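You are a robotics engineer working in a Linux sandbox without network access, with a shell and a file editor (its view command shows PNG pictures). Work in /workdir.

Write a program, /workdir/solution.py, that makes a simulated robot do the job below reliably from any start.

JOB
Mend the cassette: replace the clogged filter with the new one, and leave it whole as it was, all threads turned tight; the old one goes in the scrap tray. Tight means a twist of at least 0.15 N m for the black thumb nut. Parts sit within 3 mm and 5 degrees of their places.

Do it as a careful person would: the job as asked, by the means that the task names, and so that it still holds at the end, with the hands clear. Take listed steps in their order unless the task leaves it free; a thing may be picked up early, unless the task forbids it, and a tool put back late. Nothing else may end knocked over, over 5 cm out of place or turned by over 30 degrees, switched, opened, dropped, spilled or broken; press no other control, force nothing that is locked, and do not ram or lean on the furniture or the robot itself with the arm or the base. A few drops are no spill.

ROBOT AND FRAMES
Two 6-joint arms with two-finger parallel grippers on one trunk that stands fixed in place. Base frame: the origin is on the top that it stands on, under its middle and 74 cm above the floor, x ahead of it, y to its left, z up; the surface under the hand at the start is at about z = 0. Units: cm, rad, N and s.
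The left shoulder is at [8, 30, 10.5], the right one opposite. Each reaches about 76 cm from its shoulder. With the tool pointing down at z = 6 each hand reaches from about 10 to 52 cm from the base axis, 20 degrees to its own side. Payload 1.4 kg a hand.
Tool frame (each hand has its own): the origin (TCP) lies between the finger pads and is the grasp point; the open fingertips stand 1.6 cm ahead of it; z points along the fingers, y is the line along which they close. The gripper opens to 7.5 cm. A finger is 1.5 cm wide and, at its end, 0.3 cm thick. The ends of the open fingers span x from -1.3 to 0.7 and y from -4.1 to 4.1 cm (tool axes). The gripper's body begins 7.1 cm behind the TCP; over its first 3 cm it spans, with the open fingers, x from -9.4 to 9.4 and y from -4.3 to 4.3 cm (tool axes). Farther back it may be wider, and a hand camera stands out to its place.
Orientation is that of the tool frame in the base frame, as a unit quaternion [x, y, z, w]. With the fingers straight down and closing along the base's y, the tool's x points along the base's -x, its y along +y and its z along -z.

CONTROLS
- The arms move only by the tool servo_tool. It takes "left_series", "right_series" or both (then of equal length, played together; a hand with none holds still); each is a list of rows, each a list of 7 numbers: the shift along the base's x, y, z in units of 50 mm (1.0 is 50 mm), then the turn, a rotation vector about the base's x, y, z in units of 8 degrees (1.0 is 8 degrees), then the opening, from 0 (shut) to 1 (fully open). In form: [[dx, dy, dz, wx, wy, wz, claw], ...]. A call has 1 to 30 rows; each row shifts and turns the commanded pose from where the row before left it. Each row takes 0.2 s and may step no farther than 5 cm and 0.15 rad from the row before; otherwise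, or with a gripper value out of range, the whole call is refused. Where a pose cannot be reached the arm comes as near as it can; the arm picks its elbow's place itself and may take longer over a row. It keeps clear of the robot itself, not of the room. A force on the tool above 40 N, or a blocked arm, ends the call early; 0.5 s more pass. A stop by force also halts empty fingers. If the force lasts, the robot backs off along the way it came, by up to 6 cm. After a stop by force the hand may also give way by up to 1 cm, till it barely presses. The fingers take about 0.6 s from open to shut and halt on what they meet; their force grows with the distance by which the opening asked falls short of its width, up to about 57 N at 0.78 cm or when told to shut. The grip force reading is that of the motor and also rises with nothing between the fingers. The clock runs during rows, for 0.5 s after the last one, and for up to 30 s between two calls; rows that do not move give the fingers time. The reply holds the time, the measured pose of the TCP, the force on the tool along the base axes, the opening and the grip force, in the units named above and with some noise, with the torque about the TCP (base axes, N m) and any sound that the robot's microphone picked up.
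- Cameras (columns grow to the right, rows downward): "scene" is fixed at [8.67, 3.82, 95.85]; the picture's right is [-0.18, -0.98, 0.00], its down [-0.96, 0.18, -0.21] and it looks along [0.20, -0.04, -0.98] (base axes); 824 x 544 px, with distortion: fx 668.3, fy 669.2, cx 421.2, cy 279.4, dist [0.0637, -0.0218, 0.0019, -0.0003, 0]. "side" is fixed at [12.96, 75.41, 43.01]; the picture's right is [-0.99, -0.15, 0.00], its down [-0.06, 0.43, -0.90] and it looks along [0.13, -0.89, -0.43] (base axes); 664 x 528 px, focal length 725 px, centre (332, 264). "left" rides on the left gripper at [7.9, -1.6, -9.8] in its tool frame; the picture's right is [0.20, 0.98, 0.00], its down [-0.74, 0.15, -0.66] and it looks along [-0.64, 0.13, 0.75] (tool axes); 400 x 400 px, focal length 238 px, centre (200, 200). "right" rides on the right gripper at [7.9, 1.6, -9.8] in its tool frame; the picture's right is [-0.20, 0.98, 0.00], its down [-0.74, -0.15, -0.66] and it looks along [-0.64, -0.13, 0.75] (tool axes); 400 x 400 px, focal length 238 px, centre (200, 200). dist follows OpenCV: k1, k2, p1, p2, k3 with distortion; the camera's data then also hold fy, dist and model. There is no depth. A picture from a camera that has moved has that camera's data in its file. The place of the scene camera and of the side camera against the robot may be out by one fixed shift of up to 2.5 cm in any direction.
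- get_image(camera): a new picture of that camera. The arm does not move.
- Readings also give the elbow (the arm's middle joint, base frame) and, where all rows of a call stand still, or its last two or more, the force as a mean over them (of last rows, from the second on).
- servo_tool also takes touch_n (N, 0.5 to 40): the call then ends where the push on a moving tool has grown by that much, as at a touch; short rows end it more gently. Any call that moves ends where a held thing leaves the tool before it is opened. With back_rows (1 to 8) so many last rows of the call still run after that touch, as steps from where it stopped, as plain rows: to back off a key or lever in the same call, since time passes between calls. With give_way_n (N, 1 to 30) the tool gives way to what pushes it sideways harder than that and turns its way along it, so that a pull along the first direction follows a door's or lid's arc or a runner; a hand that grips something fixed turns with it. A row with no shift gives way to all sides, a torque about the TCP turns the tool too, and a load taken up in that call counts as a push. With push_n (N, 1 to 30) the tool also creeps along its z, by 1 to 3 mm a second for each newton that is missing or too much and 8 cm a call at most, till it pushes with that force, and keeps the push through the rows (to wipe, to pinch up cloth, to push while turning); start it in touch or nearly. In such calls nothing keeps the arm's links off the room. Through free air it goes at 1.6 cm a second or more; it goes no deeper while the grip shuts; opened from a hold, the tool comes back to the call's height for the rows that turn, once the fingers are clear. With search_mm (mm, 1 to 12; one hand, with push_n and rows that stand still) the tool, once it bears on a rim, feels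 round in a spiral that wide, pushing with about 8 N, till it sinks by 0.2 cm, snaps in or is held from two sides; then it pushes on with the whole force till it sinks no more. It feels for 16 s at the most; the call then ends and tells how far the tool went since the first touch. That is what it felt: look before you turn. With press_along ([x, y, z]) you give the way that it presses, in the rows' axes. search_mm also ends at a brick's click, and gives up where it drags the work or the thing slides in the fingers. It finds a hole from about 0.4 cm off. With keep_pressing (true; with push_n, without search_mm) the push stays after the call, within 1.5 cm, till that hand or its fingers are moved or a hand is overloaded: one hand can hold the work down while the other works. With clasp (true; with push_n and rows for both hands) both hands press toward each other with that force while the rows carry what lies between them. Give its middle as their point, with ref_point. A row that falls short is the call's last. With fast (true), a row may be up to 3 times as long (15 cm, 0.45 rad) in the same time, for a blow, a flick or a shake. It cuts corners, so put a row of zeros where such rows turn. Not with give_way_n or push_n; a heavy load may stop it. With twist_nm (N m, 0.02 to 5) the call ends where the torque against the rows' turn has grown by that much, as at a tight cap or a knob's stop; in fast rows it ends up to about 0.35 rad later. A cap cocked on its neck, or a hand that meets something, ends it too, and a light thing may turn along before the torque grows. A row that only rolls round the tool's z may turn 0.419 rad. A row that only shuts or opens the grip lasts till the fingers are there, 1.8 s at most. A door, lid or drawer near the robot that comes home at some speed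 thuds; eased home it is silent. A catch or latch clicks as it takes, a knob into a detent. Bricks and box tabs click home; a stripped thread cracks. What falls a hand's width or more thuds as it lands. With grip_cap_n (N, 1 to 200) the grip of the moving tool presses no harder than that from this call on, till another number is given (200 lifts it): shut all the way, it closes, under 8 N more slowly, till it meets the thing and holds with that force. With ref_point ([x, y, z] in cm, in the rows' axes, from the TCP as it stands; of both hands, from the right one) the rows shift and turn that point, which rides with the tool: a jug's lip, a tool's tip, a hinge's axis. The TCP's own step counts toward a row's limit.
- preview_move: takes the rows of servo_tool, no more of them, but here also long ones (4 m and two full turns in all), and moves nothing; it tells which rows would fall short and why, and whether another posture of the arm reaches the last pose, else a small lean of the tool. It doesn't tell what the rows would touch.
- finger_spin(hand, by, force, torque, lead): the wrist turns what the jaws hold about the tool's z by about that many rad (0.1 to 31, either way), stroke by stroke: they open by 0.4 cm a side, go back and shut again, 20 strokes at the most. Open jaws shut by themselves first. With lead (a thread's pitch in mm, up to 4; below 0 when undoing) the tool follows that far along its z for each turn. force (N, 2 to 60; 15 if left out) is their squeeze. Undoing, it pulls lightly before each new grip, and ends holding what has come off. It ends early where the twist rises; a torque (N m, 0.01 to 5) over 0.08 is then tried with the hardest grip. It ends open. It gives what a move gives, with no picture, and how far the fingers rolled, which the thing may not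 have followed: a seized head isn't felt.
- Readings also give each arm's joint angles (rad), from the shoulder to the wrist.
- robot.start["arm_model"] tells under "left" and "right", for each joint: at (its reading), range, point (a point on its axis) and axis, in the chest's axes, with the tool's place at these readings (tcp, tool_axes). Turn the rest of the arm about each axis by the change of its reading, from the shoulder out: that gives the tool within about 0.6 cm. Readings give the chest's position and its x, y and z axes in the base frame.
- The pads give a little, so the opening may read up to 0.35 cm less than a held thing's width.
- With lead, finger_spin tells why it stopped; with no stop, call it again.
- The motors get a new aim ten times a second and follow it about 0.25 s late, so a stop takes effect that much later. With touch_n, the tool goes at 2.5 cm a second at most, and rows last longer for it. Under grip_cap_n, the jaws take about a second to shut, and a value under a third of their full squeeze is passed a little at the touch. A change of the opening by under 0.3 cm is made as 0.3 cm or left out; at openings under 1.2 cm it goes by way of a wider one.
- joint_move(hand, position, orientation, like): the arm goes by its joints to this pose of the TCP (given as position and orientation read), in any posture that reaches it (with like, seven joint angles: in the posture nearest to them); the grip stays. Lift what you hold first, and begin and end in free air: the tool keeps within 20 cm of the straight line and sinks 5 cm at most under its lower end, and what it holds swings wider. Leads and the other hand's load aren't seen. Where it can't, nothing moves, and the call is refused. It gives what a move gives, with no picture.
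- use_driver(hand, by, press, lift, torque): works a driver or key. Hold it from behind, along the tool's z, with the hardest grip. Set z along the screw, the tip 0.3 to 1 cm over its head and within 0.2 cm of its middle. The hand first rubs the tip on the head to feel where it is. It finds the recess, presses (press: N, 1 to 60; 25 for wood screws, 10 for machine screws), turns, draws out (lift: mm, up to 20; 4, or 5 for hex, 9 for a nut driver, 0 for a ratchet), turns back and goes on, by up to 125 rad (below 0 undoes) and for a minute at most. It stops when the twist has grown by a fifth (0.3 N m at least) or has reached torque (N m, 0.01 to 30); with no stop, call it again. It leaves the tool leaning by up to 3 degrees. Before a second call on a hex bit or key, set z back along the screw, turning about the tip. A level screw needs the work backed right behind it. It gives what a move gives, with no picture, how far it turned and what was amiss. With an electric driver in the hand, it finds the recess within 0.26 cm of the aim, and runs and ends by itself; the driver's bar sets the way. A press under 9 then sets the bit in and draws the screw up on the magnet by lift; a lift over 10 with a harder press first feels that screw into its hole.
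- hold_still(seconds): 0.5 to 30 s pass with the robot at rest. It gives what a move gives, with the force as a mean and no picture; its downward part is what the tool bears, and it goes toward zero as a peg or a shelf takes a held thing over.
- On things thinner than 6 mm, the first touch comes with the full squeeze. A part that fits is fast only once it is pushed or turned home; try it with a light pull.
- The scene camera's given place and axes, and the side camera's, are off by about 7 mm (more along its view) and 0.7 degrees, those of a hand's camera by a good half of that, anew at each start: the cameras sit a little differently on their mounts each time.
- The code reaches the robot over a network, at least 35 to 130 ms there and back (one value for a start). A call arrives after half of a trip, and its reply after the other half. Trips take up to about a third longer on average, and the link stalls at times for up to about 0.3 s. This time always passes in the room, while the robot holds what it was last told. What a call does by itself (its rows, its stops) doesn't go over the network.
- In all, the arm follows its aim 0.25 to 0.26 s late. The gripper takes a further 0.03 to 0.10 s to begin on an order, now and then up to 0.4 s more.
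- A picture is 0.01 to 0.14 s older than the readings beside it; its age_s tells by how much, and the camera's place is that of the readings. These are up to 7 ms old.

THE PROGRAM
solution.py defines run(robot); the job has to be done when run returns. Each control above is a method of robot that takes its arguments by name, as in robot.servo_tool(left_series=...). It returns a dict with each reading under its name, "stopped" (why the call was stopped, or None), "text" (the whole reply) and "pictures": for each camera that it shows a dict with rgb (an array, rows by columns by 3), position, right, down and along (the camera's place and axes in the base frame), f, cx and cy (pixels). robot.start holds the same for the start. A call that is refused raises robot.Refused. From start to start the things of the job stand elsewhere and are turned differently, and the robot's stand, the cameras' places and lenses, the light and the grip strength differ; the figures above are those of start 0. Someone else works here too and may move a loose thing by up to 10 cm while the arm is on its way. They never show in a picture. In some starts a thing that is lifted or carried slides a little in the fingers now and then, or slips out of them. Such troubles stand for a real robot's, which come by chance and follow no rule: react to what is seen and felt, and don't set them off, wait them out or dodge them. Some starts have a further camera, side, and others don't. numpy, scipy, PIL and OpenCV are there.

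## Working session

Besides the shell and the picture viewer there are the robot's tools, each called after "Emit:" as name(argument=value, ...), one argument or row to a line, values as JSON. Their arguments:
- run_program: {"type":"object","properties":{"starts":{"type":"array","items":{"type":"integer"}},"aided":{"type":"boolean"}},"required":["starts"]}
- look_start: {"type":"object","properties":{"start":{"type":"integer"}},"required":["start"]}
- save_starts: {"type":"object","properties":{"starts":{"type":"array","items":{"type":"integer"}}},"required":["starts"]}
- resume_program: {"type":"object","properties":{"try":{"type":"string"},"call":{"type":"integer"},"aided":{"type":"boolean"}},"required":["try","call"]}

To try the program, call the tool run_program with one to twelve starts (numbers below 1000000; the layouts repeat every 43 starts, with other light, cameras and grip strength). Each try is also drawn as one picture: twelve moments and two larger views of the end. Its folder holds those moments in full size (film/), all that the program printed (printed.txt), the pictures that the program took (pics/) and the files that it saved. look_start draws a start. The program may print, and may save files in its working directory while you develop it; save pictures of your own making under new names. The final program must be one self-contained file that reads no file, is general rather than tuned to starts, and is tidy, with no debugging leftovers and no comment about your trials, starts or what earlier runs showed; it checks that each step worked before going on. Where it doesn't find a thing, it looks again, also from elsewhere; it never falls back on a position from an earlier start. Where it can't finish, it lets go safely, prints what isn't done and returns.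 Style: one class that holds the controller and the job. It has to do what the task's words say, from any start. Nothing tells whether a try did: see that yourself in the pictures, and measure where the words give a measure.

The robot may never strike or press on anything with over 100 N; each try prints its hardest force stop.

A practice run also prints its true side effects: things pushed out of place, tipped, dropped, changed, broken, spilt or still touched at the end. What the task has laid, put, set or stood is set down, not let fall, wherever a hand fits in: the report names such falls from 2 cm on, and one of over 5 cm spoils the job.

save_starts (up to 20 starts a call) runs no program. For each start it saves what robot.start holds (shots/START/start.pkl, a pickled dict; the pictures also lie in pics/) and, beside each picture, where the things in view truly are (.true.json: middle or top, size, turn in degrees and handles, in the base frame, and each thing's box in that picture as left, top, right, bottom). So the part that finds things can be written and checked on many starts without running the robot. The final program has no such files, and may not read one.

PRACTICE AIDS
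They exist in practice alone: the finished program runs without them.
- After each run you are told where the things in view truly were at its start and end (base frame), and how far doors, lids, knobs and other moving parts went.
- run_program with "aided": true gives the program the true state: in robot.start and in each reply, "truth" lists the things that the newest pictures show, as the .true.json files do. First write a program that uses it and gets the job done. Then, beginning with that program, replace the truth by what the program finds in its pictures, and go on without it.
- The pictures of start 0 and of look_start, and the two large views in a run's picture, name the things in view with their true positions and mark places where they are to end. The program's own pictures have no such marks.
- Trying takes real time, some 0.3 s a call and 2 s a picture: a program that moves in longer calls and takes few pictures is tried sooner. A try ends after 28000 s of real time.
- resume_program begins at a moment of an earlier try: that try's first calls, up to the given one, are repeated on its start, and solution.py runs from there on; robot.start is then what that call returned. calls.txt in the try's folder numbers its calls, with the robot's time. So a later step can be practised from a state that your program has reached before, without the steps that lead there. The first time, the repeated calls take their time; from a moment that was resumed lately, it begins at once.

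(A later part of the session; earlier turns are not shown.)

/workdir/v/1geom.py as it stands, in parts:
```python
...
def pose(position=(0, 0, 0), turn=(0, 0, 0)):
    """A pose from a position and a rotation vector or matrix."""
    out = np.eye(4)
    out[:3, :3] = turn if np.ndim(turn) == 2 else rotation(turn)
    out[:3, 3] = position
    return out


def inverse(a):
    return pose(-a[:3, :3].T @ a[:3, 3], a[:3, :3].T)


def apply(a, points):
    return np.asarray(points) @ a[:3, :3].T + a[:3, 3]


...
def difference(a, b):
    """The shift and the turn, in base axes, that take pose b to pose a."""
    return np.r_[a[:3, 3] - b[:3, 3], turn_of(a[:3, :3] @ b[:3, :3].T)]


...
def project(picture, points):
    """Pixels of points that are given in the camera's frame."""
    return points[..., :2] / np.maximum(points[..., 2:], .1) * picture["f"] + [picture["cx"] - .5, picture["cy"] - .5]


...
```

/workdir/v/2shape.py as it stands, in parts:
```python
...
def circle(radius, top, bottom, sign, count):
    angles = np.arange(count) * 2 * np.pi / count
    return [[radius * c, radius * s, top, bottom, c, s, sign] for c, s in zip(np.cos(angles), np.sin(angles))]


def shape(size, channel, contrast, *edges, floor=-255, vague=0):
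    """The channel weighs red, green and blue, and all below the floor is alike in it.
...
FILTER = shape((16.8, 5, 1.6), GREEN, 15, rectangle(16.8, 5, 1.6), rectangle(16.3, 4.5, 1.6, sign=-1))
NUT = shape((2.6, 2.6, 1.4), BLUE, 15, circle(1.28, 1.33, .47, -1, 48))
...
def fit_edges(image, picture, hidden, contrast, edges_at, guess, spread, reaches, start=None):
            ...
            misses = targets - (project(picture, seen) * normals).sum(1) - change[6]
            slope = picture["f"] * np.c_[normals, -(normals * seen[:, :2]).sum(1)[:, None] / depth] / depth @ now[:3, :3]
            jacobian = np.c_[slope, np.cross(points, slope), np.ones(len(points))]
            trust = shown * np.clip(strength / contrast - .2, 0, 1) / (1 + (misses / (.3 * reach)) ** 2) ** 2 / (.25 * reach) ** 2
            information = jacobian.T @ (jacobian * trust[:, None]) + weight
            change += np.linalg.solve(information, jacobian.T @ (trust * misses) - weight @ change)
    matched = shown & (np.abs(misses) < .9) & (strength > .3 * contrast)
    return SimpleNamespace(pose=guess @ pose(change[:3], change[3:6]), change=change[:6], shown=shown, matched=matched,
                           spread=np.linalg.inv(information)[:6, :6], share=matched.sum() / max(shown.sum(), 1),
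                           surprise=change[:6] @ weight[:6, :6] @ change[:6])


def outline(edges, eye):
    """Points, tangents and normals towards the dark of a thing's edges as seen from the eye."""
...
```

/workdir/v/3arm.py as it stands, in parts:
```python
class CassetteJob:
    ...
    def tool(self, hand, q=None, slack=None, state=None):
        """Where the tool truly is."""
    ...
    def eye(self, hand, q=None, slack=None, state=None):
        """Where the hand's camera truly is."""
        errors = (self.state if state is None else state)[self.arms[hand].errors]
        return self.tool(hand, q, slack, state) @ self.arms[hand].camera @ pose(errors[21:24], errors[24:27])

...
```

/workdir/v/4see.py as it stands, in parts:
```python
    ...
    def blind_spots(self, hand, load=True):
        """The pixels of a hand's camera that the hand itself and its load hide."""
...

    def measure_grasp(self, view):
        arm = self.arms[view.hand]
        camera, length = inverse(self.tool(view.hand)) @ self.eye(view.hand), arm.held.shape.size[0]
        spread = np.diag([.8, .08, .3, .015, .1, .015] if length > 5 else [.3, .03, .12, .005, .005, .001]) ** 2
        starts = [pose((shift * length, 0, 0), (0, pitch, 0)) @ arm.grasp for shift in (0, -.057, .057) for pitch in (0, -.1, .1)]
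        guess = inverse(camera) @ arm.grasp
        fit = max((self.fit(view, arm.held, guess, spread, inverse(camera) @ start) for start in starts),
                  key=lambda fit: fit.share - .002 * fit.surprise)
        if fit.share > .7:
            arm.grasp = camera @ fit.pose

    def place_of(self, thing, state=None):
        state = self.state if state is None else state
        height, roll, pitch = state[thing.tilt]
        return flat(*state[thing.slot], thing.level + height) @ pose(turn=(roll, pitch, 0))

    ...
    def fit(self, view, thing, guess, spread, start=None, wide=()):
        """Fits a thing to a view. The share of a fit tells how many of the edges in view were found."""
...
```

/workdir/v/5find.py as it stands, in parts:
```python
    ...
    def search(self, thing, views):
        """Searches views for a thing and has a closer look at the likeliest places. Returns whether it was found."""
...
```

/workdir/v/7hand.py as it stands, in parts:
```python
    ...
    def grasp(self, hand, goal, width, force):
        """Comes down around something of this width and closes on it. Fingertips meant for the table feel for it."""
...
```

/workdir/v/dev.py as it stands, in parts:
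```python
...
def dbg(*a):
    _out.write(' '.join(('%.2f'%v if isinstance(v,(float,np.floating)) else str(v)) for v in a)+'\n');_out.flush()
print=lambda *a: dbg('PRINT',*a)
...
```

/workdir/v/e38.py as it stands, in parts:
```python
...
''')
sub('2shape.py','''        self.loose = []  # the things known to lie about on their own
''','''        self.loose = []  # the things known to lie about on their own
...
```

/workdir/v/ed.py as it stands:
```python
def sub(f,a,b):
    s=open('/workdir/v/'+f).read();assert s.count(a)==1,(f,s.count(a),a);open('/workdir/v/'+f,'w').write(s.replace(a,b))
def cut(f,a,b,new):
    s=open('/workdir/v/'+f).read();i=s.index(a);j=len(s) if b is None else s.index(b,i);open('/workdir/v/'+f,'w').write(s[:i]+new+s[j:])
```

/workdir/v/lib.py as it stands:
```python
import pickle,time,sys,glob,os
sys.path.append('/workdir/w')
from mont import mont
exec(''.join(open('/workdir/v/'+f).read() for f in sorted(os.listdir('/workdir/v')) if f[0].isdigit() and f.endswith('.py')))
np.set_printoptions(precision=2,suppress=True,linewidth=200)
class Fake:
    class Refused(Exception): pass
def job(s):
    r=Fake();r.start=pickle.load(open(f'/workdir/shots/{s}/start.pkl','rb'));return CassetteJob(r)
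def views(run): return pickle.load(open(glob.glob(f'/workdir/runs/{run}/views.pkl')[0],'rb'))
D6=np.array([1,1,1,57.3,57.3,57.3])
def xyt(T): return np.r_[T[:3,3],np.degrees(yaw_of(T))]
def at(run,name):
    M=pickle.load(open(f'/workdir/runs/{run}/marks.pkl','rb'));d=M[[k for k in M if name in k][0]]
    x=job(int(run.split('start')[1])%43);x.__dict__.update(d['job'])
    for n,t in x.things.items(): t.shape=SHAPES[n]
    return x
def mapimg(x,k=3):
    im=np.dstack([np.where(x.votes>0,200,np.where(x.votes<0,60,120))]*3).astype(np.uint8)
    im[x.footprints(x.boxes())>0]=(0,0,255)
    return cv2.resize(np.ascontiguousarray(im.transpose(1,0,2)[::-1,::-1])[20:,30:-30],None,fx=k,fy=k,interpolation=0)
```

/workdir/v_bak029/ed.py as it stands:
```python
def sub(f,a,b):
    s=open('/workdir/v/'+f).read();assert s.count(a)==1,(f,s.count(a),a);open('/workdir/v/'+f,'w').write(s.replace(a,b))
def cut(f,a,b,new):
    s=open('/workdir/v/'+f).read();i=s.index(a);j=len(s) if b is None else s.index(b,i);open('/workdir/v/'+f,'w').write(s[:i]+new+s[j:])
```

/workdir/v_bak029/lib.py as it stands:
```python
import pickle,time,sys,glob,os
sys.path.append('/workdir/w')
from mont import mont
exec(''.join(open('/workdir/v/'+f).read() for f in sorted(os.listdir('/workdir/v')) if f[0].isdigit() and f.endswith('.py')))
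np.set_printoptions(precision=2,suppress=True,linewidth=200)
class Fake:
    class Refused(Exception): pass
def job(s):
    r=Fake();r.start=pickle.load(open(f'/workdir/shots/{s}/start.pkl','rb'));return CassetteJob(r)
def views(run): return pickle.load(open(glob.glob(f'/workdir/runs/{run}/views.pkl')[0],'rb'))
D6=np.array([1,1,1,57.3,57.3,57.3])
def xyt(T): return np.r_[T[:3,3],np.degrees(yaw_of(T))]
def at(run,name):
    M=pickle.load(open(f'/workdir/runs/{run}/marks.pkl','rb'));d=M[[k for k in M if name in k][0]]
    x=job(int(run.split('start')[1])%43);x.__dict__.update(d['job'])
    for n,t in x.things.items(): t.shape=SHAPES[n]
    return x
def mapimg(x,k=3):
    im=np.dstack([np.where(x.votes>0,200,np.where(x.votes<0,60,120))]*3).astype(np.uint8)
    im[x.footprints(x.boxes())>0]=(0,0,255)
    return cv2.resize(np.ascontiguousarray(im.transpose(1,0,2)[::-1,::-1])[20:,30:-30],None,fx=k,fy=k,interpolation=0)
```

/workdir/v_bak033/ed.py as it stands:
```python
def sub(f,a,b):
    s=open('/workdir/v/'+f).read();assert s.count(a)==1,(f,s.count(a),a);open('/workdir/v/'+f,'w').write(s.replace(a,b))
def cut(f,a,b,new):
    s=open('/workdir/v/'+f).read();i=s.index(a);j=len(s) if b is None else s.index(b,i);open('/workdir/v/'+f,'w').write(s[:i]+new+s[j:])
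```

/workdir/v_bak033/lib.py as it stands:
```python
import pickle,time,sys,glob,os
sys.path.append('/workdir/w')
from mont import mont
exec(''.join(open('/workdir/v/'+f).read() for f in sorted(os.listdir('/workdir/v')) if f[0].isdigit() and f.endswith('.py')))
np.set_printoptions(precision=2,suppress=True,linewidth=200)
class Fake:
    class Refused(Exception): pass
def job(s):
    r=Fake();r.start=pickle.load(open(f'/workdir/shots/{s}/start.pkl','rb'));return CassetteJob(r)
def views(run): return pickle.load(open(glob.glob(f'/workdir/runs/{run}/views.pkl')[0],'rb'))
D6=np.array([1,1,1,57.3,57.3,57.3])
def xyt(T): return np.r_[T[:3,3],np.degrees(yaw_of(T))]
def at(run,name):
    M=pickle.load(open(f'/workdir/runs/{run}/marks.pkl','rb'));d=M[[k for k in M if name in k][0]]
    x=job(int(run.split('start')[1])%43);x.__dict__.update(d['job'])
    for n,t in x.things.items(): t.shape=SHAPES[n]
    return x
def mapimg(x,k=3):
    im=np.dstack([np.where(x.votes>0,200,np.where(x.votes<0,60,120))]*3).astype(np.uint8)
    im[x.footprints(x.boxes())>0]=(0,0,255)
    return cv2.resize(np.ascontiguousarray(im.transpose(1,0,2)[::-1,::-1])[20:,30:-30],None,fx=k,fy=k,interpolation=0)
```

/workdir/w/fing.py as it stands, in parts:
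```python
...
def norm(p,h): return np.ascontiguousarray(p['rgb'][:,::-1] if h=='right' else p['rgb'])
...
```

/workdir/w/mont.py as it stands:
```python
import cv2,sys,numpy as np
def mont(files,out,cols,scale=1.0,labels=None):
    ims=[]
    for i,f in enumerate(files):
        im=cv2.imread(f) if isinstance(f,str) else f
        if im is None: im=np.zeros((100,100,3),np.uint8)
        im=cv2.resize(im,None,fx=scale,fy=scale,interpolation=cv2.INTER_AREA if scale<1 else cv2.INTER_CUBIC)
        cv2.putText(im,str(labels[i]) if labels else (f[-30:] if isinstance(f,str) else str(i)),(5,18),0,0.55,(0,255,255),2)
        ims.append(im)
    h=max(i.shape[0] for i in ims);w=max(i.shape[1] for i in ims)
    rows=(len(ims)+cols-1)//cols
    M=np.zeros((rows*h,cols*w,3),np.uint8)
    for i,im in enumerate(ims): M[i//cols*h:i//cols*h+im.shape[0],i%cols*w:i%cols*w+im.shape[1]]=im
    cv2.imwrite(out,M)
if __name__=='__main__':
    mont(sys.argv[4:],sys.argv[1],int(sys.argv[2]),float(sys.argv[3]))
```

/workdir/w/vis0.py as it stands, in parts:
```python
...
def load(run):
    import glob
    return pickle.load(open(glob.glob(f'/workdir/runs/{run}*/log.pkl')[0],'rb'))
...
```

View /workdir/v/a.png

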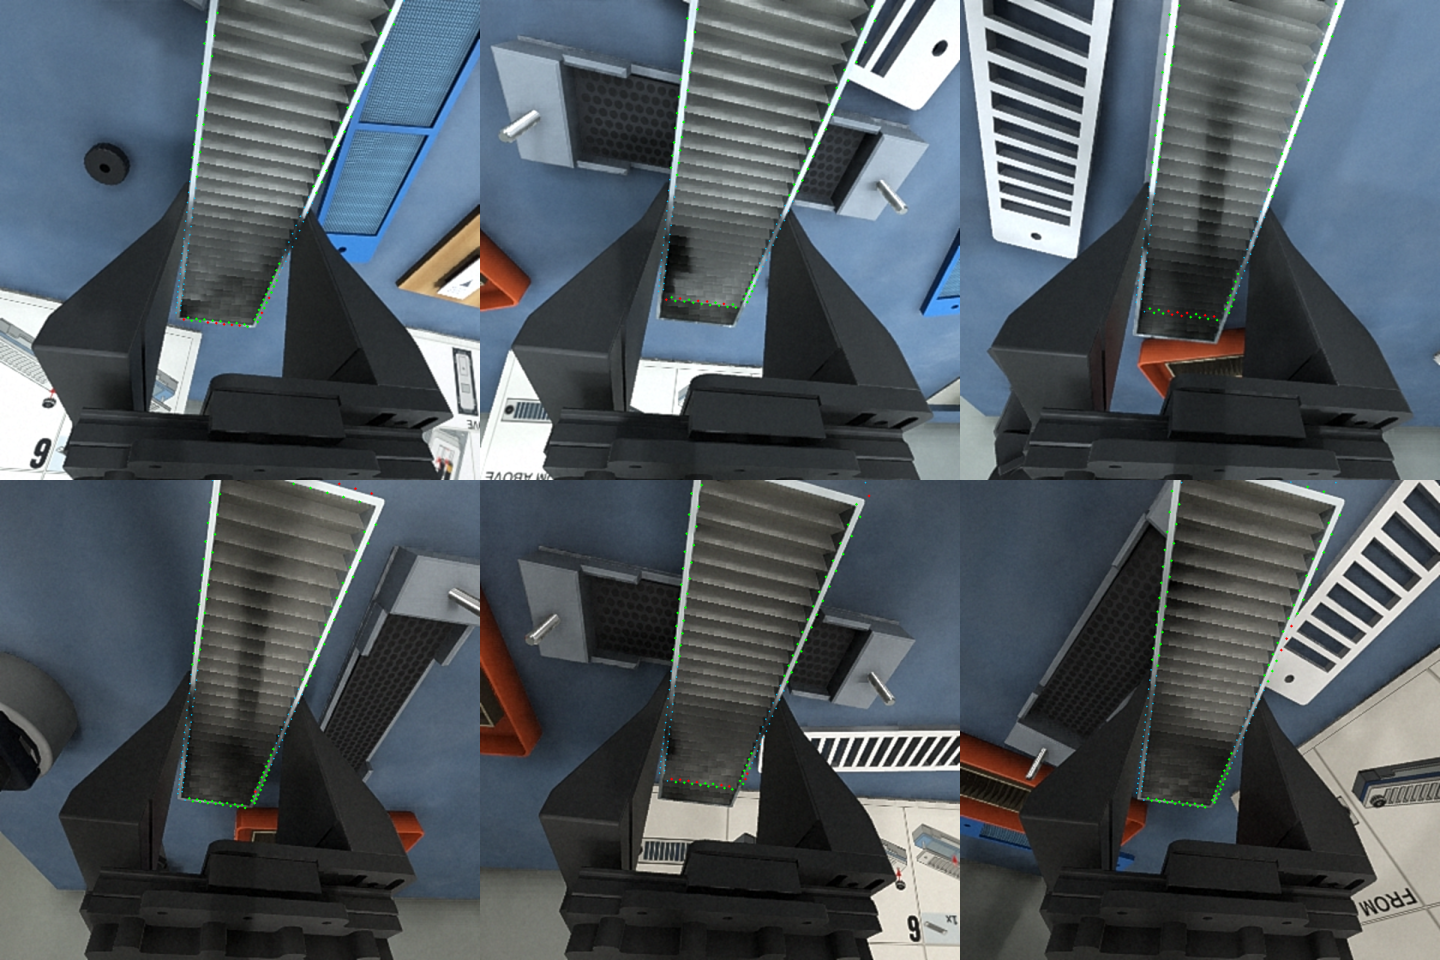

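```bash
cd /workdir/v; grep "  grasp [0-9]" ../runs/033_start16/dbg.txt | sed -n 10,30p; grep -h "  grasp [0-9]" ../runs/03[23]_start*/dbg.txt | wc -l
```

```text
    grasp 51 True [-0.1  -0.    0.03  0.1   0.03 -0.01]
   grasp 52 True [ 0.02 -0.01  0.    0.18  0.09 -0.05]
    grasp 53 True [-0.02  0.01  0.01  0.02 -0.09  0.05]
    grasp 57 True [ 0.08 -0.01 -0.   -0.15  0.11 -0.04]
    grasp 58 True [-1.56  0.01  0.01  0.03 -0.31  0.1 ]
    grasp 64 True [-0.08  0.01  0.11 -0.07  0.41 -0.01]
    grasp 65 True [ 2.28 -0.    0.01 -0.11  0.15 -0.04]
    grasp 66 True [-2.27 -0.   -0.03  0.19 -0.36  0.1 ]
    grasp 67 True [-0.02 -0.01 -0.38 -0.25  0.65 -0.04]
     grasp 68 True [ 0.   -0.    0.   -0.16 -0.05  0.04]
     grasp 69 True [ 0.    0.01  0.    0.16 -0.1  -0.02]
    grasp 72 True [-0.11  0.01 -0.05  0.72  0.06 -0.08]
    grasp 73 True [ 0.01  0.01 -0.01  0.13  0.03  0.08]
    grasp 74 True [ 0.03 -0.02 -0.02 -0.25  0.28 -0.1 ]
    grasp 75 True [-0.02  0.    0.02  0.12 -0.31  0.06]
     grasp 76 True [ 0.01 -0.   -0.01 -0.02 -0.02  0.  ]
     grasp 77 True [-0.03  0.    0.02  0.   -0.09  0.04]
    grasp 79 True [ 0.13 -0.01 -0.05  0.14 -0.35  0.27]
    grasp 80 True [-0.   -0.    0.   -0.07 -0.05 -0.  ]
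    grasp 81 True [-0.    0.   -0.   -0.04  0.07  0.01]
     grasp 82 True [ 0.    0.    0.    0.03 -0.13 -0.02]
696
```

```bash
cd /workdir/v; cat > t42.py <<'E'
from lib import *
import re
S=[]
for d in sorted(glob.glob('/workdir/runs/03[236]_start*')):
    run=os.path.basename(d);V=views(run);ch={}
    for l in open(d+'/dbg.txt'):
        m=re.match(r'\s+grasp (\d+) (?:True |False )?\[(.*)\]',l)
        if m: ch[int(m.group(1))]=np.array(m.group(2).split(),float)/D6
    M=pickle.load(open(d+'/marks.pkl','rb'))
    if not M: continue
    arms=list(M.values())[0]['job']['arms']
    cur={}
    for i,v in enumerate(V):
        h=v['hand']
        if not v['held']: cur.pop(h,None);continue
        if h not in cur or cur[h]['name']!=v['held']:
            c=ch.get(i,np.zeros(6))
            cur[h]=dict(run=run,name=v['held'],hand=h,g0=v['grasp']@inverse(pose(c[:3],c[3:])),views=[],camera=arms[h].camera);S.append(cur[h])
        v=dict(v,i=i);t=v['truth'];v['truth']=[x for k in t if v['held'].split()[-1] in k and ('filter' not in k or k==v['held']) for x in (t[k] if k=='nuts' else [t[k]])];cur[h]['views'].append(v)
for k in ('filter','nut','screen','grille'):
    s=[x for x in S if k in x['name']];print(k,len(s),sum(len(x['views']) for x in s));pickle.dump(s,open(f'/tmp/seq_{k}.pkl','wb'))
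E
python3 t42.py
cat > seq.py <<'E'
from lib import *
X=job(0)
def prep(s,v):
    x=X;h=s['hand'];a=x.arms[h];a.camera=s['camera'];a.lens=v['picture'];x.reading=dict(x.reading);x.reading[h+'_finger_gap']=v['gap'];a.held=None
    view=SimpleNamespace(hand=h,picture=v['picture'],rgb=v['picture']['rgb'],hidden=x.blind_spots(h,False)>0,q=v['q'],slack=v['slack'])
    x.state=v['state'].copy();a.held=x.things[s['name']]
    return view,inverse(v['tool'])@v['eye']
def seqs(k): return pickle.load(open(f'/tmp/seq_{k}.pkl','rb'))
E
cat > t43.py <<'E'
from seq import *
rows=[]
for s in seqs('filter'):
    g=s['g0'];out=[]
    for v in s['views'][:9]:
        view,cam=prep(s,v);th=X.things[s['name']]
        f=X.fit(view,th,inverse(cam)@g,np.diag([.001,.08,.3,.015,.1,.015])**2);g=cam@f.pose
        sg=np.sign(g[0,0]) # thing x direction in tool x
        xs=np.arange(-11.5,-5.5,.05)
        P=np.stack(np.meshgrid(xs*sg,np.linspace(-1.8,1.8,19),[1.6],indexing='ij'),-1)[:,:,0]
        px=project(view.picture,apply(f.pose,P)).astype(np.float32)
        im=np.where(view.hidden[...,None],np.nan,view.rgb).astype(np.float32)
        R=cv2.remap(im,px[...,0],px[...,1],cv2.INTER_LINEAR)
        prof=np.log(np.nanmean(R,1)+5);w=11
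        c=np.cumsum(np.vstack([0*prof[:1],np.nan_to_num(prof)]),0);st=np.linalg.norm(c[2*w:]-2*c[w:-w]+c[:-2*w],axis=1)/w
        ok=np.convolve(np.isnan(prof[:,0]),np.ones(2*w),'valid')==0;st=st*ok
        k=st.argmax();out.append('%5.2f(%.1f)'%(xs[k+w]-.025+8.4,st[k]))
        rows.append(cv2.resize(np.nan_to_num(R).clip(0,255).astype(np.uint8).transpose(1,0,2)[...,::-1],(120,30)))
    while len(rows)%9: rows.append(0*rows[0])
    print(s['run'][1:3],s['run'][9:],s['name'][:3],' '.join(out))
im=np.vstack([np.hstack([np.pad(r,((1,1),(2,2),(0,0)),constant_values=255) for r in rows[i:i+9]]) for i in range(0,len(rows),9)])
cv2.imwrite('a.png',im)
E
python3 -W ignore t43.py
```

```text
filter 48 273
nut 89 440
screen 49 218
grille 48 194
32 12 clo  0.28(3.0)  0.23(2.7)
32 12 new  0.23(0.7)  0.18(1.3)  0.33(1.8)  0.28(0.7)  0.48(0.5)  0.48(0.5)
32 2 clo  0.23(3.2)  0.18(2.9)
32 2 new  0.23(1.7)  0.23(1.5)  0.28(2.0) -0.12(0.8)  0.33(0.6)  0.33(0.6)  0.33(0.6) -2.57(0.6)  0.53(0.5)
32 26 clo  0.33(2.5)  0.33(3.2)
32 26 new  0.23(0.9)  0.18(1.7)  0.28(1.5)  0.33(1.5)  0.33(1.0)
32 7 clo  0.23(3.0)  0.18(2.0)
32 7 new  0.38(1.8)  0.38(1.9)  0.28(1.7)  0.33(1.6)  0.28(1.8)  0.28(1.9)  0.33(2.0)  0.28(2.0) -2.57(nan)
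33 16 clo  0.28(2.9)  0.23(2.5)
33 16 new  0.33(0.9)  0.28(0.8)  0.28(1.1) -1.32(0.7) -0.07(0.6) -0.12(0.6)
33 18 clo  0.43(3.6)  0.43(3.2)  0.28(2.1)
33 18 new -0.12(1.3) -0.72(0.4)  0.38(0.4)  0.53(1.4)  0.53(1.5)  0.48(1.5)  0.43(1.4)
33 19 clo  0.18(2.5)  0.23(1.6)
33 19 new -0.07(0.6)  0.23(1.0)  0.38(0.8)  0.28(1.0)  0.33(1.1)  0.58(0.5)
33 3 clo  0.33(2.4)  0.33(3.3)  0.28(1.7)  0.33(2.5)
33 3 new  0.18(0.9)  0.23(1.2)  0.28(1.6)  0.28(1.5)  0.28(1.2)  0.28(0.8)
33 33 clo  0.33(3.0)  0.33(2.7)  0.23(2.4)
33 33 new  0.18(1.7)  0.18(1.9)  0.33(1.8)  0.38(0.9)  0.28(1.0)  0.33(0.8)
33 37 clo  0.23(2.4)  0.28(2.9)
33 37 new -0.87(1.0)  0.38(1.1)  0.28(1.5)  0.28(1.2)  0.33(1.1)  0.38(1.0)
33 5 clo  0.28(2.5)  0.23(2.8)
33 5 new  0.33(1.1)  0.28(0.9)  0.23(2.0)  0.28(0.7)  0.33(0.7)  0.28(0.6)  0.53(0.5)
33 7 clo  0.23(2.8)  0.18(2.0)
33 7 new  0.23(1.5)  0.28(1.8)  0.38(1.8)  0.33(1.5)  0.33(1.6)  0.33(1.6)  0.33(1.5)
33 8 clo  0.43(1.9)  0.18(2.1)
33 8 new  0.23(1.4)  0.23(1.4)  0.28(1.9)  0.23(1.2)  0.23(1.1)  0.43(0.8)
36 1 clo  0.23(2.7)  0.23(2.6)
36 10 clo  0.28(2.6)  0.48(3.1)  0.33(1.7)
36 10 new  0.28(1.0)  0.23(2.0) -0.07(0.6) -0.12(1.0) -0.07(1.2) -0.07(1.3) -0.07(1.2) -2.57(nan) -2.57(nan)
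36 10 new  0.33(1.1)  0.28(1.0)  0.28(2.1)  0.28(1.4)  0.28(1.4)  0.33(1.3)
36 11 clo  0.28(3.5)  0.18(2.5)
36 11 new  0.28(1.8)  0.23(1.1)  0.38(1.9)  0.38(0.8)  0.58(0.4)  0.33(0.5)
36 13 clo  0.23(3.2)
36 14 clo  0.43(2.4)  0.48(3.6)  0.28(2.7)
36 14 new  0.23(0.8)  0.18(1.3)  0.03(1.0) -2.57(nan) -2.57(nan) -2.57(nan) -2.57(nan) -2.57(nan) -2.57(nan)
36 15 clo  0.38(3.1)  0.28(3.7)  0.23(2.3)  0.23(2.1)
36 15 new  0.18(1.2)  0.23(1.6)
36 15 new  0.48(1.8)  0.28(1.4)  0.43(1.6)  0.43(1.9)  0.43(1.8)  0.38(1.7)
36 18 clo  0.28(3.5)  0.28(3.1)
36 18 new  0.28(0.9)  0.23(1.3)  0.28(0.8)
36 18 new  0.38(0.6)  0.28(2.0)  0.28(2.3) -0.07(1.0) -1.37(0.7)  0.38(0.7)
36 23 clo  0.28(2.8)  0.28(2.6)  0.23(2.1)
36 39 clo  0.28(2.2)  0.28(2.4)
36 39 new  0.23(1.6)  0.23(2.0)
36 39 new  0.38(0.5)  0.28(0.8)  0.38(1.5)  0.28(2.0)  0.28(1.4)  0.38(1.4)
36 6 clo  0.33(3.1)  0.13(2.0)
36 9 clo  0.23(2.6)  0.28(3.9)  0.23(2.3)
36 9 new  0.23(1.4)  0.33(0.8)  0.33(0.9)  0.33(0.9)  0.43(0.8)
```

View /workdir/v/a.png

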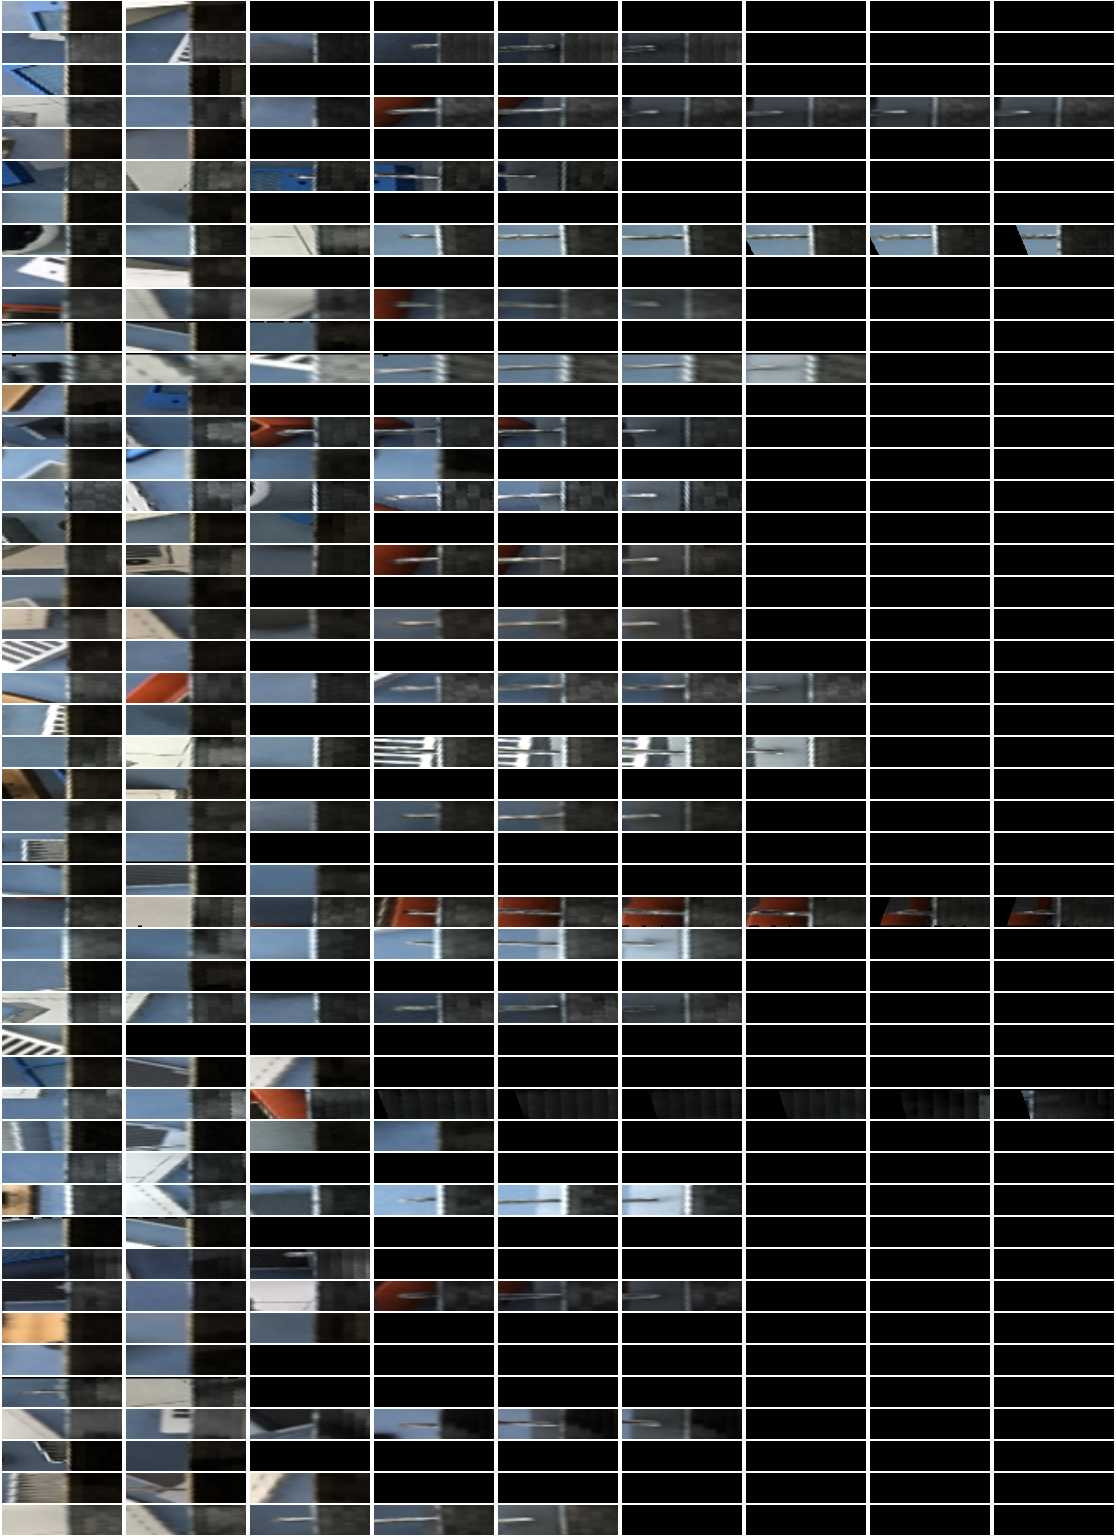

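```bash
cd /workdir/v; cat > e39.py <<'E'
from ed import *
sub('2shape.py','''share=matched.sum() / max(shown.sum(), 1),
                           surprise=''','''share=matched.sum() / max(shown.sum(), 1),
                           clarity=(matched * np.minimum(strength / (2 * contrast), 1)).sum() / max(shown.sum(), 1),
                           surprise=''')
cut('4see.py','    def measure_grasp','    def place_of','''    def measure_grasp(self, view):
        """Follows the load as it slides and pivots between the pads."""
        arm = self.arms[view.hand]
        camera, length = inverse(self.tool(view.hand)) @ self.eye(view.hand), arm.held.shape.size[0]
        axes = np.kron(np.eye(2), arm.grasp[:3, :3])
        spread = axes.T @ np.diag([.4, .08, .3, .015, .1, .015] if length > 5 else [.3, .03, .03, .005, .005, .001]) ** 2 @ axes
        starts = [pose((shift * length, 0, 0), (0, pitch, 0)) @ arm.grasp for shift in (0, -.04, .04) for pitch in (0, -.1, .1)]
        guess = inverse(camera) @ arm.grasp
        fit = max((self.fit(view, arm.held, guess, spread, inverse(camera) @ start) for start in starts),
                  key=lambda fit: fit.share + 2 * fit.clarity - .01 * fit.surprise)
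        if fit.share > .7:
            arm.grasp = camera @ fit.pose

''')
E
python3 e39.py; cat > t44.py <<'E'
from seq import *
from multiprocessing import Pool
def one(s):
    g=s['g0'];out=[];a=X.arms[s['hand']];a.grasp=g;big=0
    for v in s['views'][:10]:
        view,cam=prep(s,v);a.q=v['q'];a.slack=v['slack'];b=a.grasp
        X.measure_grasp(view);d=difference(a.grasp,g)*D6;big=max(big,abs(d[0]),abs(d[2])*.7)
        out.append('%5.2f'%d[0]+('(z%.1f p%.0f)'%(d[2],d[4]) if abs(d[2])>.2 or abs(d[4])>2 else '')+('?' if a.grasp is b else ''))
    return big,' '.join([s['run'][1:3],s['run'][9:],s['name'][:3]]+out)
for k in sys.argv[2:]:
    with Pool(6) as p: R=p.map(one,seqs(k))
    print(k,len(R),np.percentile([r[0] for r in R],[50,80,95]))
    for big,l in R:
        if big>float(sys.argv[1]): print(l)
E
nproc; OMP_NUM_THREADS=1 python3 -W ignore t44.py .2 filter grille screen nut
```

```text
2
filter 48 [0.12 0.21 0.37]
32 2 new -0.17 -0.15 -0.11 -0.12 -0.15 -0.20 -0.12 -0.17 -0.13 -0.11
32 26 clo  0.00? -0.80(z0.3 p-0)
32 7 new  0.01  0.01  0.01  0.01 -0.01 -0.03 -0.09(z-0.0 p-5) -0.10(z-0.0 p-5) -0.20(z0.0 p-9) -0.21(z0.0 p-9)
33 16 new -0.08 -0.06 -0.08 -0.10(z0.3 p-1) -0.10(z0.3 p-1) -0.10(z0.3 p-1)
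33 18 new  0.06(z0.3 p-0)  0.12(z0.2 p0)  0.09(z0.3 p0)  0.04(z0.3 p0)  0.02(z0.2 p-1)  0.02(z0.2 p-1) -0.01(z0.2 p-1)
33 33 new -0.15 -0.20 -0.12 -0.01(z0.5 p-1)  0.00(z0.5 p-2)  0.07(z0.5 p-2)
36 1 clo  0.14  0.23
36 10 new -0.09 -0.10 -0.09 -0.09 -0.13 -0.21(z0.0 p-5) -0.23(z0.0 p-6) -0.36(z0.0 p-11) -0.37(z-0.0 p-12) -0.38(z-0.0 p-12)
36 10 new -0.02  0.31  0.26  0.25  0.30  0.23
36 11 new  0.17  0.30  0.26  0.30  0.33  0.32
36 14 new  0.05  0.06 -0.04(z0.1 p-8)  0.28(z0.3 p-25)  0.33(z0.1 p-25)  0.35(z-0.2 p-25)  0.48(z-0.3 p-25)  0.46(z-0.4 p-24) -0.10(z-0.8 p-15) -0.57(z-0.9 p-15)
36 39 clo -0.26 -0.26
grille 48 [0.08 0.13 0.26]
33 19 gri -0.15 -0.15 -0.14(z0.6 p-0) -0.15(z0.6 p-0) -0.15(z0.6 p-0) -0.15(z0.6 p0)
36 9 gri  0.02  0.01(z0.4 p-0)  0.03(z0.4 p-0)
36 9 gri  0.14  0.14  0.13(z0.6 p-4)  0.13(z0.6 p-4)  0.13(z0.6 p-4)  0.13(z0.6 p-4)
screen 49 [0.08 0.12 0.26]
32 12 scr -0.02  0.15(z-0.6 p5)  0.16(z-0.6 p5)
32 26 scr -0.26 -0.24 -0.24
33 5 scr  0.05  0.04 -0.03(z0.4 p-3) -0.03(z0.3 p-3) -0.03(z0.3 p-2) -0.03(z0.3 p-2)
36 14 scr  0.12  0.30(z-0.6 p6)  0.31(z-0.6 p5)
nut 89 [0.08 0.13 0.21]
32 7 rig -0.24 -0.24 -0.24
33 33 rig  0.12  0.30  0.29  0.28  0.28  0.28
33 37 lef  0.00  0.00?  0.01  0.00  0.33  0.33
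33 8 rig -0.21 -0.21 -0.21
36 15 lef -0.08 -0.08 -0.08  0.28  0.28  0.28  0.28
36 39 lef  0.21  0.21  0.21  0.20  0.20  0.20  0.20
36 9 rig  0.07  0.08  0.08  0.20  0.19  0.19  0.19
```

```bash
cd /workdir/v; cat > t45.py <<'E'
from seq import *
S=seqs('filter');ims=[]
for run,k in (('036_start10',2),('036_start11',1),('032_start26',0),('036_start39',0)):
    s=[s for s in S if s['run']==run][k];a=X.arms[s['hand']];a.grasp=s['g0'];row=[]
    for v in s['views'][:3]:
        view,cam=prep(s,v);a.q=v['q'];a.slack=v['slack'];X.measure_grasp(view)
        P=inverse(cam)@a.grasp;im=cv2.resize(view.rgb[...,::-1],None,fx=3,fy=3,interpolation=cv2.INTER_CUBIC)
        pts=project(view.picture,apply(P,outline(FILTER.edges,inverse(P)[:3,3])[0]))*3+1
        for p in pts: cv2.circle(im,tuple(np.rint(p).astype(int)),1,(0,255,0),-1)
        row.append(np.hstack([im[660:960,400:760],cv2.resize(im[:600,500:1100],(300,300))[:,150:]]))
        print(run,v['i'],a.grasp[:3,3],[(t['centre'],t['tilt']) for t in v['truth']],(v['tool']@a.grasp)[:3,3])
    ims.append(np.hstack((row+[0*row[0]])[:3]))
cv2.imwrite('a.png',np.vstack(ims))
E
python3 t45.py
```

```text
036_start10 92 [-0.02  0.04  2.03] [([21.5, 6.0, 7.1], 0)] [20.97  6.2   6.34]
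036_start10 93 [0.3  0.06 1.95] [([29.3, -7.2, 7.5], 0)] [28.69 -6.75  6.82]
036_start10 94 [0.25 0.05 1.99] [([23.4, -9.7, 7.6], 0)] [23.4  -9.63  6.99]
036_start11 61 [0.18 0.01 2.06] [([31.4, 19.3, 7.3], 0)] [31.81 19.23  6.51]
036_start11 62 [0.3  0.01 2.05] [([23.7, -1.5, 7.4], 1)] [23.98 -1.5   6.69]
036_start11 63 [ 0.27 -0.    2.06] [([24.1, -1.5, 7.1], 1)] [24.59 -1.33  6.52]
032_start26 61 [-0. -0.  2.] [([36.5, 6.9, 7.5], 6)] [34.44  5.74  7.  ]
032_start26 62 [-0.8   0.05  2.31] [([15.8, -1.8, 7.1], 1)] [14.08 -2.39  6.31]
036_start39 56 [-0.26 -0.03  2.09] [([29.6, -1.7, 7.2], 0)] [28.19 -1.72  6.53]
036_start39 57 [-0.25 -0.01  2.06] [([40.8, -35.8, 7.3], 0)] [ 39.86 -35.74   6.76]
```

View /workdir/v/a.png

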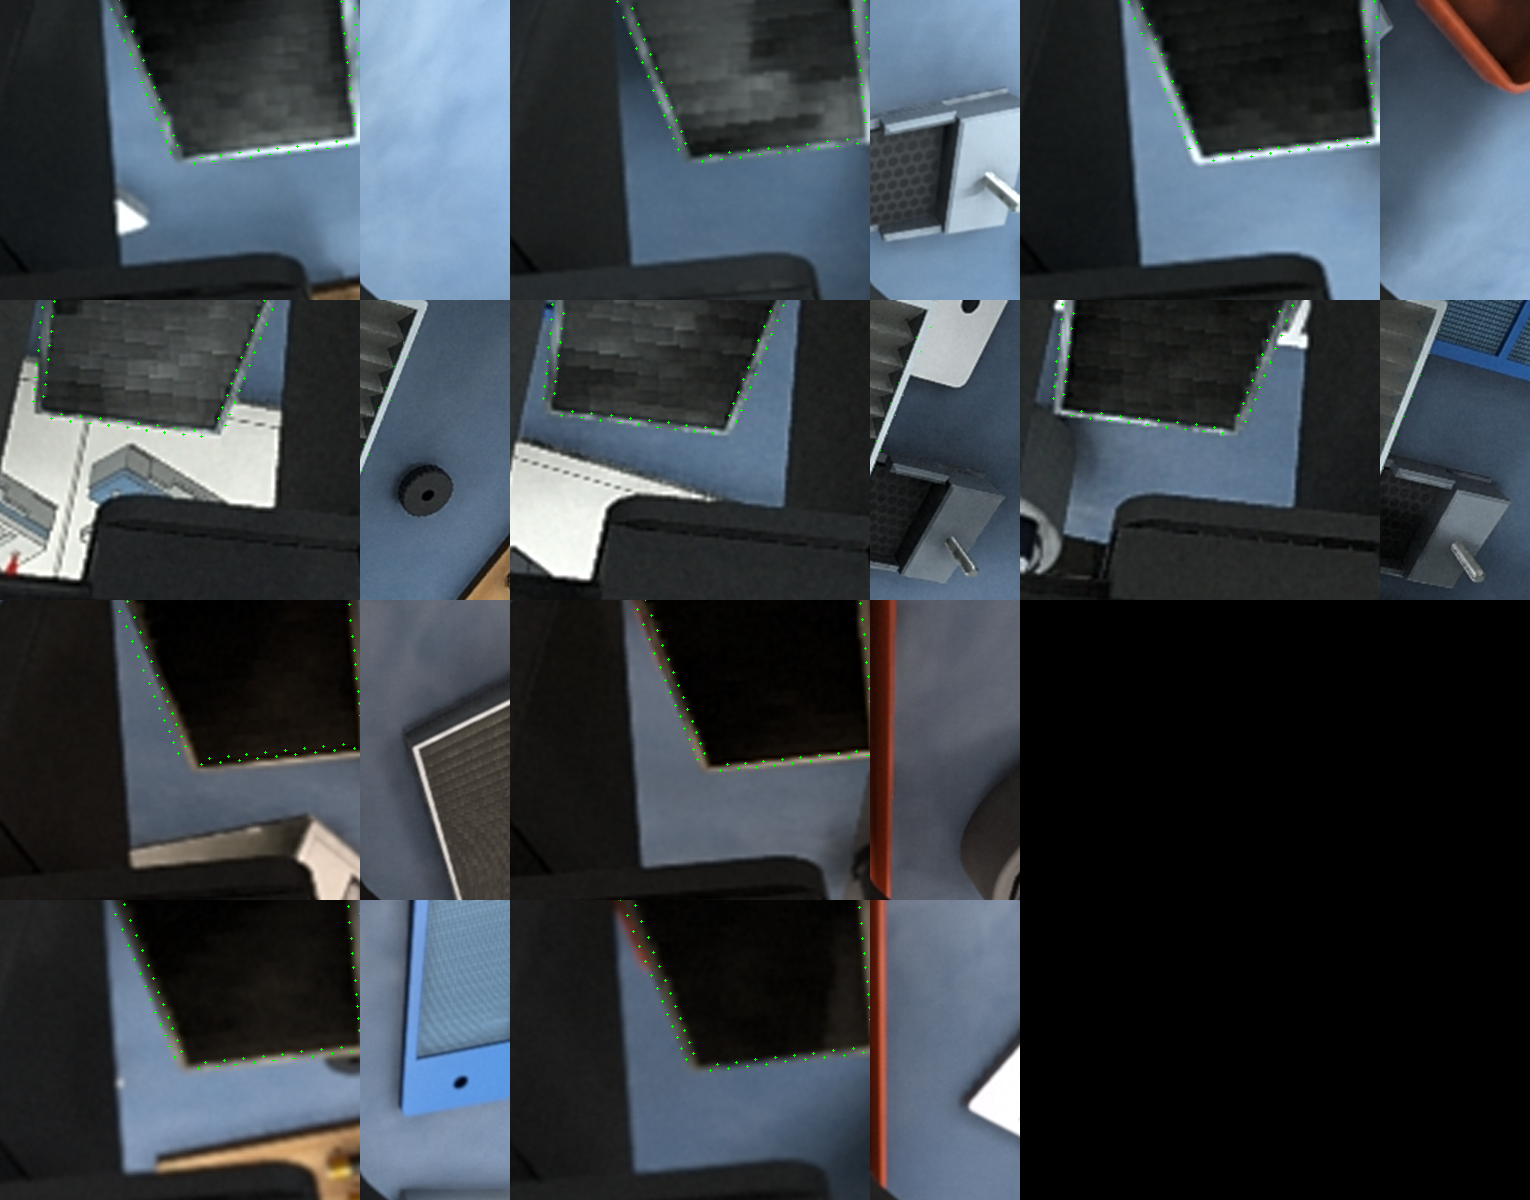

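```bash
cd /workdir/v; cat > e40.py <<'E'
from ed import *
cut('4see.py','    def measure_grasp','    def place_of','''    def measure_grasp(self, view):
        """Refines how the hand holds its load, or finds it anew if it has slid or pivoted between the pads."""
        def fitted(deviations, start):
            return self.fit(view, arm.held, inverse(camera) @ arm.grasp, axes.T @ np.diag(deviations) ** 2 @ axes, inverse(camera) @ start)

        arm = self.arms[view.hand]
        camera, axes = inverse(self.tool(view.hand)) @ self.eye(view.hand), np.kron(np.eye(2), arm.grasp[:3, :3])
        if arm.held.shape is NUT:
            fits = [fitted([.3, .03, .015, .005, .005, .001], pose((x, 0, 0)) @ arm.grasp) for x in (0, -.3, .3, -.6, .6)]
        else:
            fits = [fitted([.04, .04, .04, .008, .004, .006], arm.grasp)]
            fits += [fitted([.4, .08, .3, .015, .1, .015], pose((x, 0, 0), (0, pitch, 0)) @ arm.grasp)
                     for x in (0, -.7, .7) for pitch in (0, -.1, .1)]
        fit = max(fits, key=lambda fit: fit.share + 2 * fit.clarity - .01 * fit.surprise + .12 * (fit is fits[0]))
        if fit.share > .7:
            arm.grasp = camera @ fit.pose

''')
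E
python3 e40.py; sed -i 's/Pool(6)/Pool(2)/' t44.py; OMP_NUM_THREADS=1 python3 -W ignore t44.py .17 filter grille screen nut
```

```text
filter 48 [0.07 0.17 0.37]
32 12 new  0.01  0.02  0.05 -0.14(z0.3 p-4) -0.13(z0.3 p-4) -0.13(z0.3 p-4)
32 26 clo -0.80(z0.3 p-0) -0.80(z0.3 p-0)
32 7 new  0.01  0.01  0.01  0.01 -0.01 -0.03 -0.09(z-0.0 p-4) -0.10(z-0.0 p-5) -0.20(z-0.0 p-9) -0.21(z-0.0 p-9)
33 16 new -0.07 -0.06 -0.07 -0.10(z0.3 p-1) -0.10(z0.3 p-1) -0.10(z0.3 p-1)
33 18 new  0.07(z0.3 p0)  0.10(z0.3 p0)  0.09(z0.3 p0)  0.08(z0.3 p0)  0.02(z0.2 p-1)  0.03(z0.2 p-1)  0.01(z0.2 p-1)
33 19 clo -0.07(z0.3 p1) -0.07(z0.2 p1)
33 33 new -0.01 -0.02 -0.02  0.00(z0.5 p-1) -0.04(z0.5 p-1) -0.02(z0.5 p-1)
36 10 new -0.09 -0.09 -0.09 -0.09 -0.13 -0.21(z0.0 p-5) -0.23(z0.0 p-6) -0.36(z0.0 p-11) -0.37(z-0.0 p-12) -0.38(z-0.0 p-12)
36 11 new  0.17  0.19  0.19  0.20  0.16  0.15
36 14 new  0.04  0.04 -0.05(z0.1 p-8)  0.28(z0.3 p-25)  0.33(z0.1 p-25)  0.37(z-0.1 p-26)  0.51(z-0.3 p-25)  0.43(z-0.4 p-24) -0.09(z-0.8 p-15) -0.56(z-0.9 p-15)
grille 48 [0.08 0.13 0.26]
33 19 gri -0.15 -0.15 -0.14(z0.6 p-0) -0.15(z0.6 p-0) -0.15(z0.6 p-0) -0.15(z0.6 p0)
33 37 gri  0.19  0.18  0.19  0.18  0.18  0.18
36 10 gri -0.17 -0.17
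36 9 gri  0.02  0.01(z0.4 p-0)  0.03(z0.4 p-0)
36 9 gri  0.14  0.14  0.13(z0.6 p-4)  0.13(z0.6 p-4)  0.13(z0.6 p-4)  0.13(z0.6 p-4)
screen 49 [0.07 0.11 0.26]
32 12 scr -0.03  0.15(z-0.6 p5)  0.16(z-0.6 p5)
32 26 scr -0.26 -0.24 -0.24
33 37 scr -0.05 -0.04(z0.3 p-0) -0.04(z0.2 p-1)
33 5 scr  0.05  0.04 -0.03(z0.4 p-3) -0.03(z0.3 p-3) -0.03(z0.3 p-2) -0.03(z0.3 p-2)
36 14 scr  0.12  0.30(z-0.6 p6)  0.31(z-0.6 p6)
nut 89 [0.08 0.13 0.21]
32 26 lef  0.19  0.19  0.19
32 7 rig -0.24 -0.24 -0.24
33 33 lef  0.03  0.03  0.03  0.03  0.02 -0.00 -0.00 -0.00 -0.00  0.20
33 33 rig  0.13  0.30  0.29  0.29  0.29  0.29
33 37 lef  0.01  0.01?  0.02  0.01  0.34  0.35
33 8 rig -0.21 -0.21 -0.21
36 15 lef -0.08 -0.08 -0.08  0.28  0.29  0.29  0.29
36 18 lef  0.19  0.20  0.19  0.19  0.19  0.19  0.19  0.19  0.19  0.19
36 39 lef  0.21  0.21  0.21  0.21  0.21  0.21  0.21
36 6 lef -0.20 -0.20 -0.20
36 9 rig  0.07  0.08  0.08  0.21  0.21  0.21  0.21
```

```bash
cd /workdir/v; cat > t46.py <<'E'
import glob,re,sys,collections
R=collections.defaultdict(list)
for d in sorted(glob.glob(f'/workdir/runs/{sys.argv[1]}_start*')):
    cur=None
    for l in open(d+'/dbg.txt'):
        if 'guide_home' in l:
            z=re.search(r'\[(.*)\]',l).group(1).split()[2];cur=[d[15:17]+d[23:]+l.split()[1][0]+':'];R[z].append(cur)
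        elif cur is not None:
            if ' sunk ' in l: cur.append('T' if 'True' in l else 'f')
            elif 'PRINT' in l or 'MARK' in l or 'clamp' in l: cur=None
for z in R: print(z,' '.join(''.join(c) for c in R[z]))
E
python3 t46.py '03[236]'; sed -n '/MARK put the clogged/,/MARK put in the new/p' ../runs/032_start7/dbg.txt | cut -c1-140 | tail -22
```

```text
 take new filter .. @ 566 1105.10
 locate right frame 2 @ 566 1105.10
    grasp 121 True [-0.12 -0.01  0.01 -0.12  0.1   0.03]
     learn 121 shown 0.70 share 0.97 u 1 [ 0.    0.    0.01 -0.17  0.05 -0.  ]
  recognise view frame -> 0.43
    grasp 122 True [-0.15  0.02 -0.07 -0.05 -0.85 -0.25]
     learn 122 shown 0.54 share 0.92 u 3 [ 0.14  0.01 -0.09  0.17  0.02 -0.03]
  recognise view frame -> 0.70
 guide_home right [ 34.    -3.29   1.1  -88.01] 1.60 @ 571 1118.10
    grasp 123 True [ 0.    0.01 -0.02  0.22 -0.23 -0.08]
  settle right [ 34.04  -3.23   4.99 -88.08] 0.08 -> 0.07
  descend right [ 34.04  -3.23   4.14 -88.08] -> 0.24
     grasp 124 True [ 0.03  0.    0.01 -0.   -1.52  0.03]
  sunk right [ 34.04  -3.23   4.14 -88.08] -> False
  stir right [ 34.04  -3.23   4.14 -88.08] @ 579 1132.50
      grasp 125 True [ 0.   -0.    0.   -0.14 -0.07  0.  ]
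   sunk right [ 34.04  -3.23   4.14 -88.08] -> True
  descend right [ 34.04  -3.25   2.92 -88.12] -> 0.19
     grasp 126 True [ 0.26 -0.03  0.08 -0.16  0.52  0.26]
  sunk right [ 34.04  -3.25   3.02 -88.12] -> True
    truth [('casse', 35.4, -2.9, 2.8, -85.0, 0), ('dust ', 16.4, -13.9, 0.4, 155.0, 0), ('grill', 27.8, -38.0, 0.4, 142.0, 0), ('black', 25.
MARK put in the new filter call 587 t 1148.00 cpu 41.11 22:01:24Traceback (most recent call last):
  File "/workdir/v/t46.py", line 7, in <module>
    z=re.search(r'\[(.*)\]',l).group(1).split()[2];cur=[d[15:17]+d[23:]+l.split()[1][0]+':'];R[z].append(cur)
      ~~~~~~~~~~~~~~~~~~~~~~~~~~~~~~~~~~~~~~~~~^^^
IndexError: list index out of range
```

```bash
cd /workdir/v; sed -i "s/z=re.search(r'\\\\\[(.\*)\\\\\]',l).group(1).split()\[2\]/z=(re.search(r'\\\\[(.*)\\\\]',l).group(1).split()+['?']*3)[2]/" t46.py; grep -n "z=" t46.py; python3 t46.py '03[236]'
```

```text
7:            z=(re.search(r'\[(.*)\]',l).group(1).split()+['?']*3)[2];cur=[d[15:17]+d[23:]+l.split()[1][0]+':'];R[z].append(cur)Traceback (most recent call last):
  File "/workdir/v/t46.py", line 7, in <module>
    z=(re.search(r'\[(.*)\]',l).group(1).split()+['?']*3)[2];cur=[d[15:17]+d[23:]+l.split()[1][0]+':'];R[z].append(cur)
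       ^^^^^^^^^^^^^^^^^^^^^^^^^^^^^^
AttributeError: 'NoneType' object has no attribute 'group'
```

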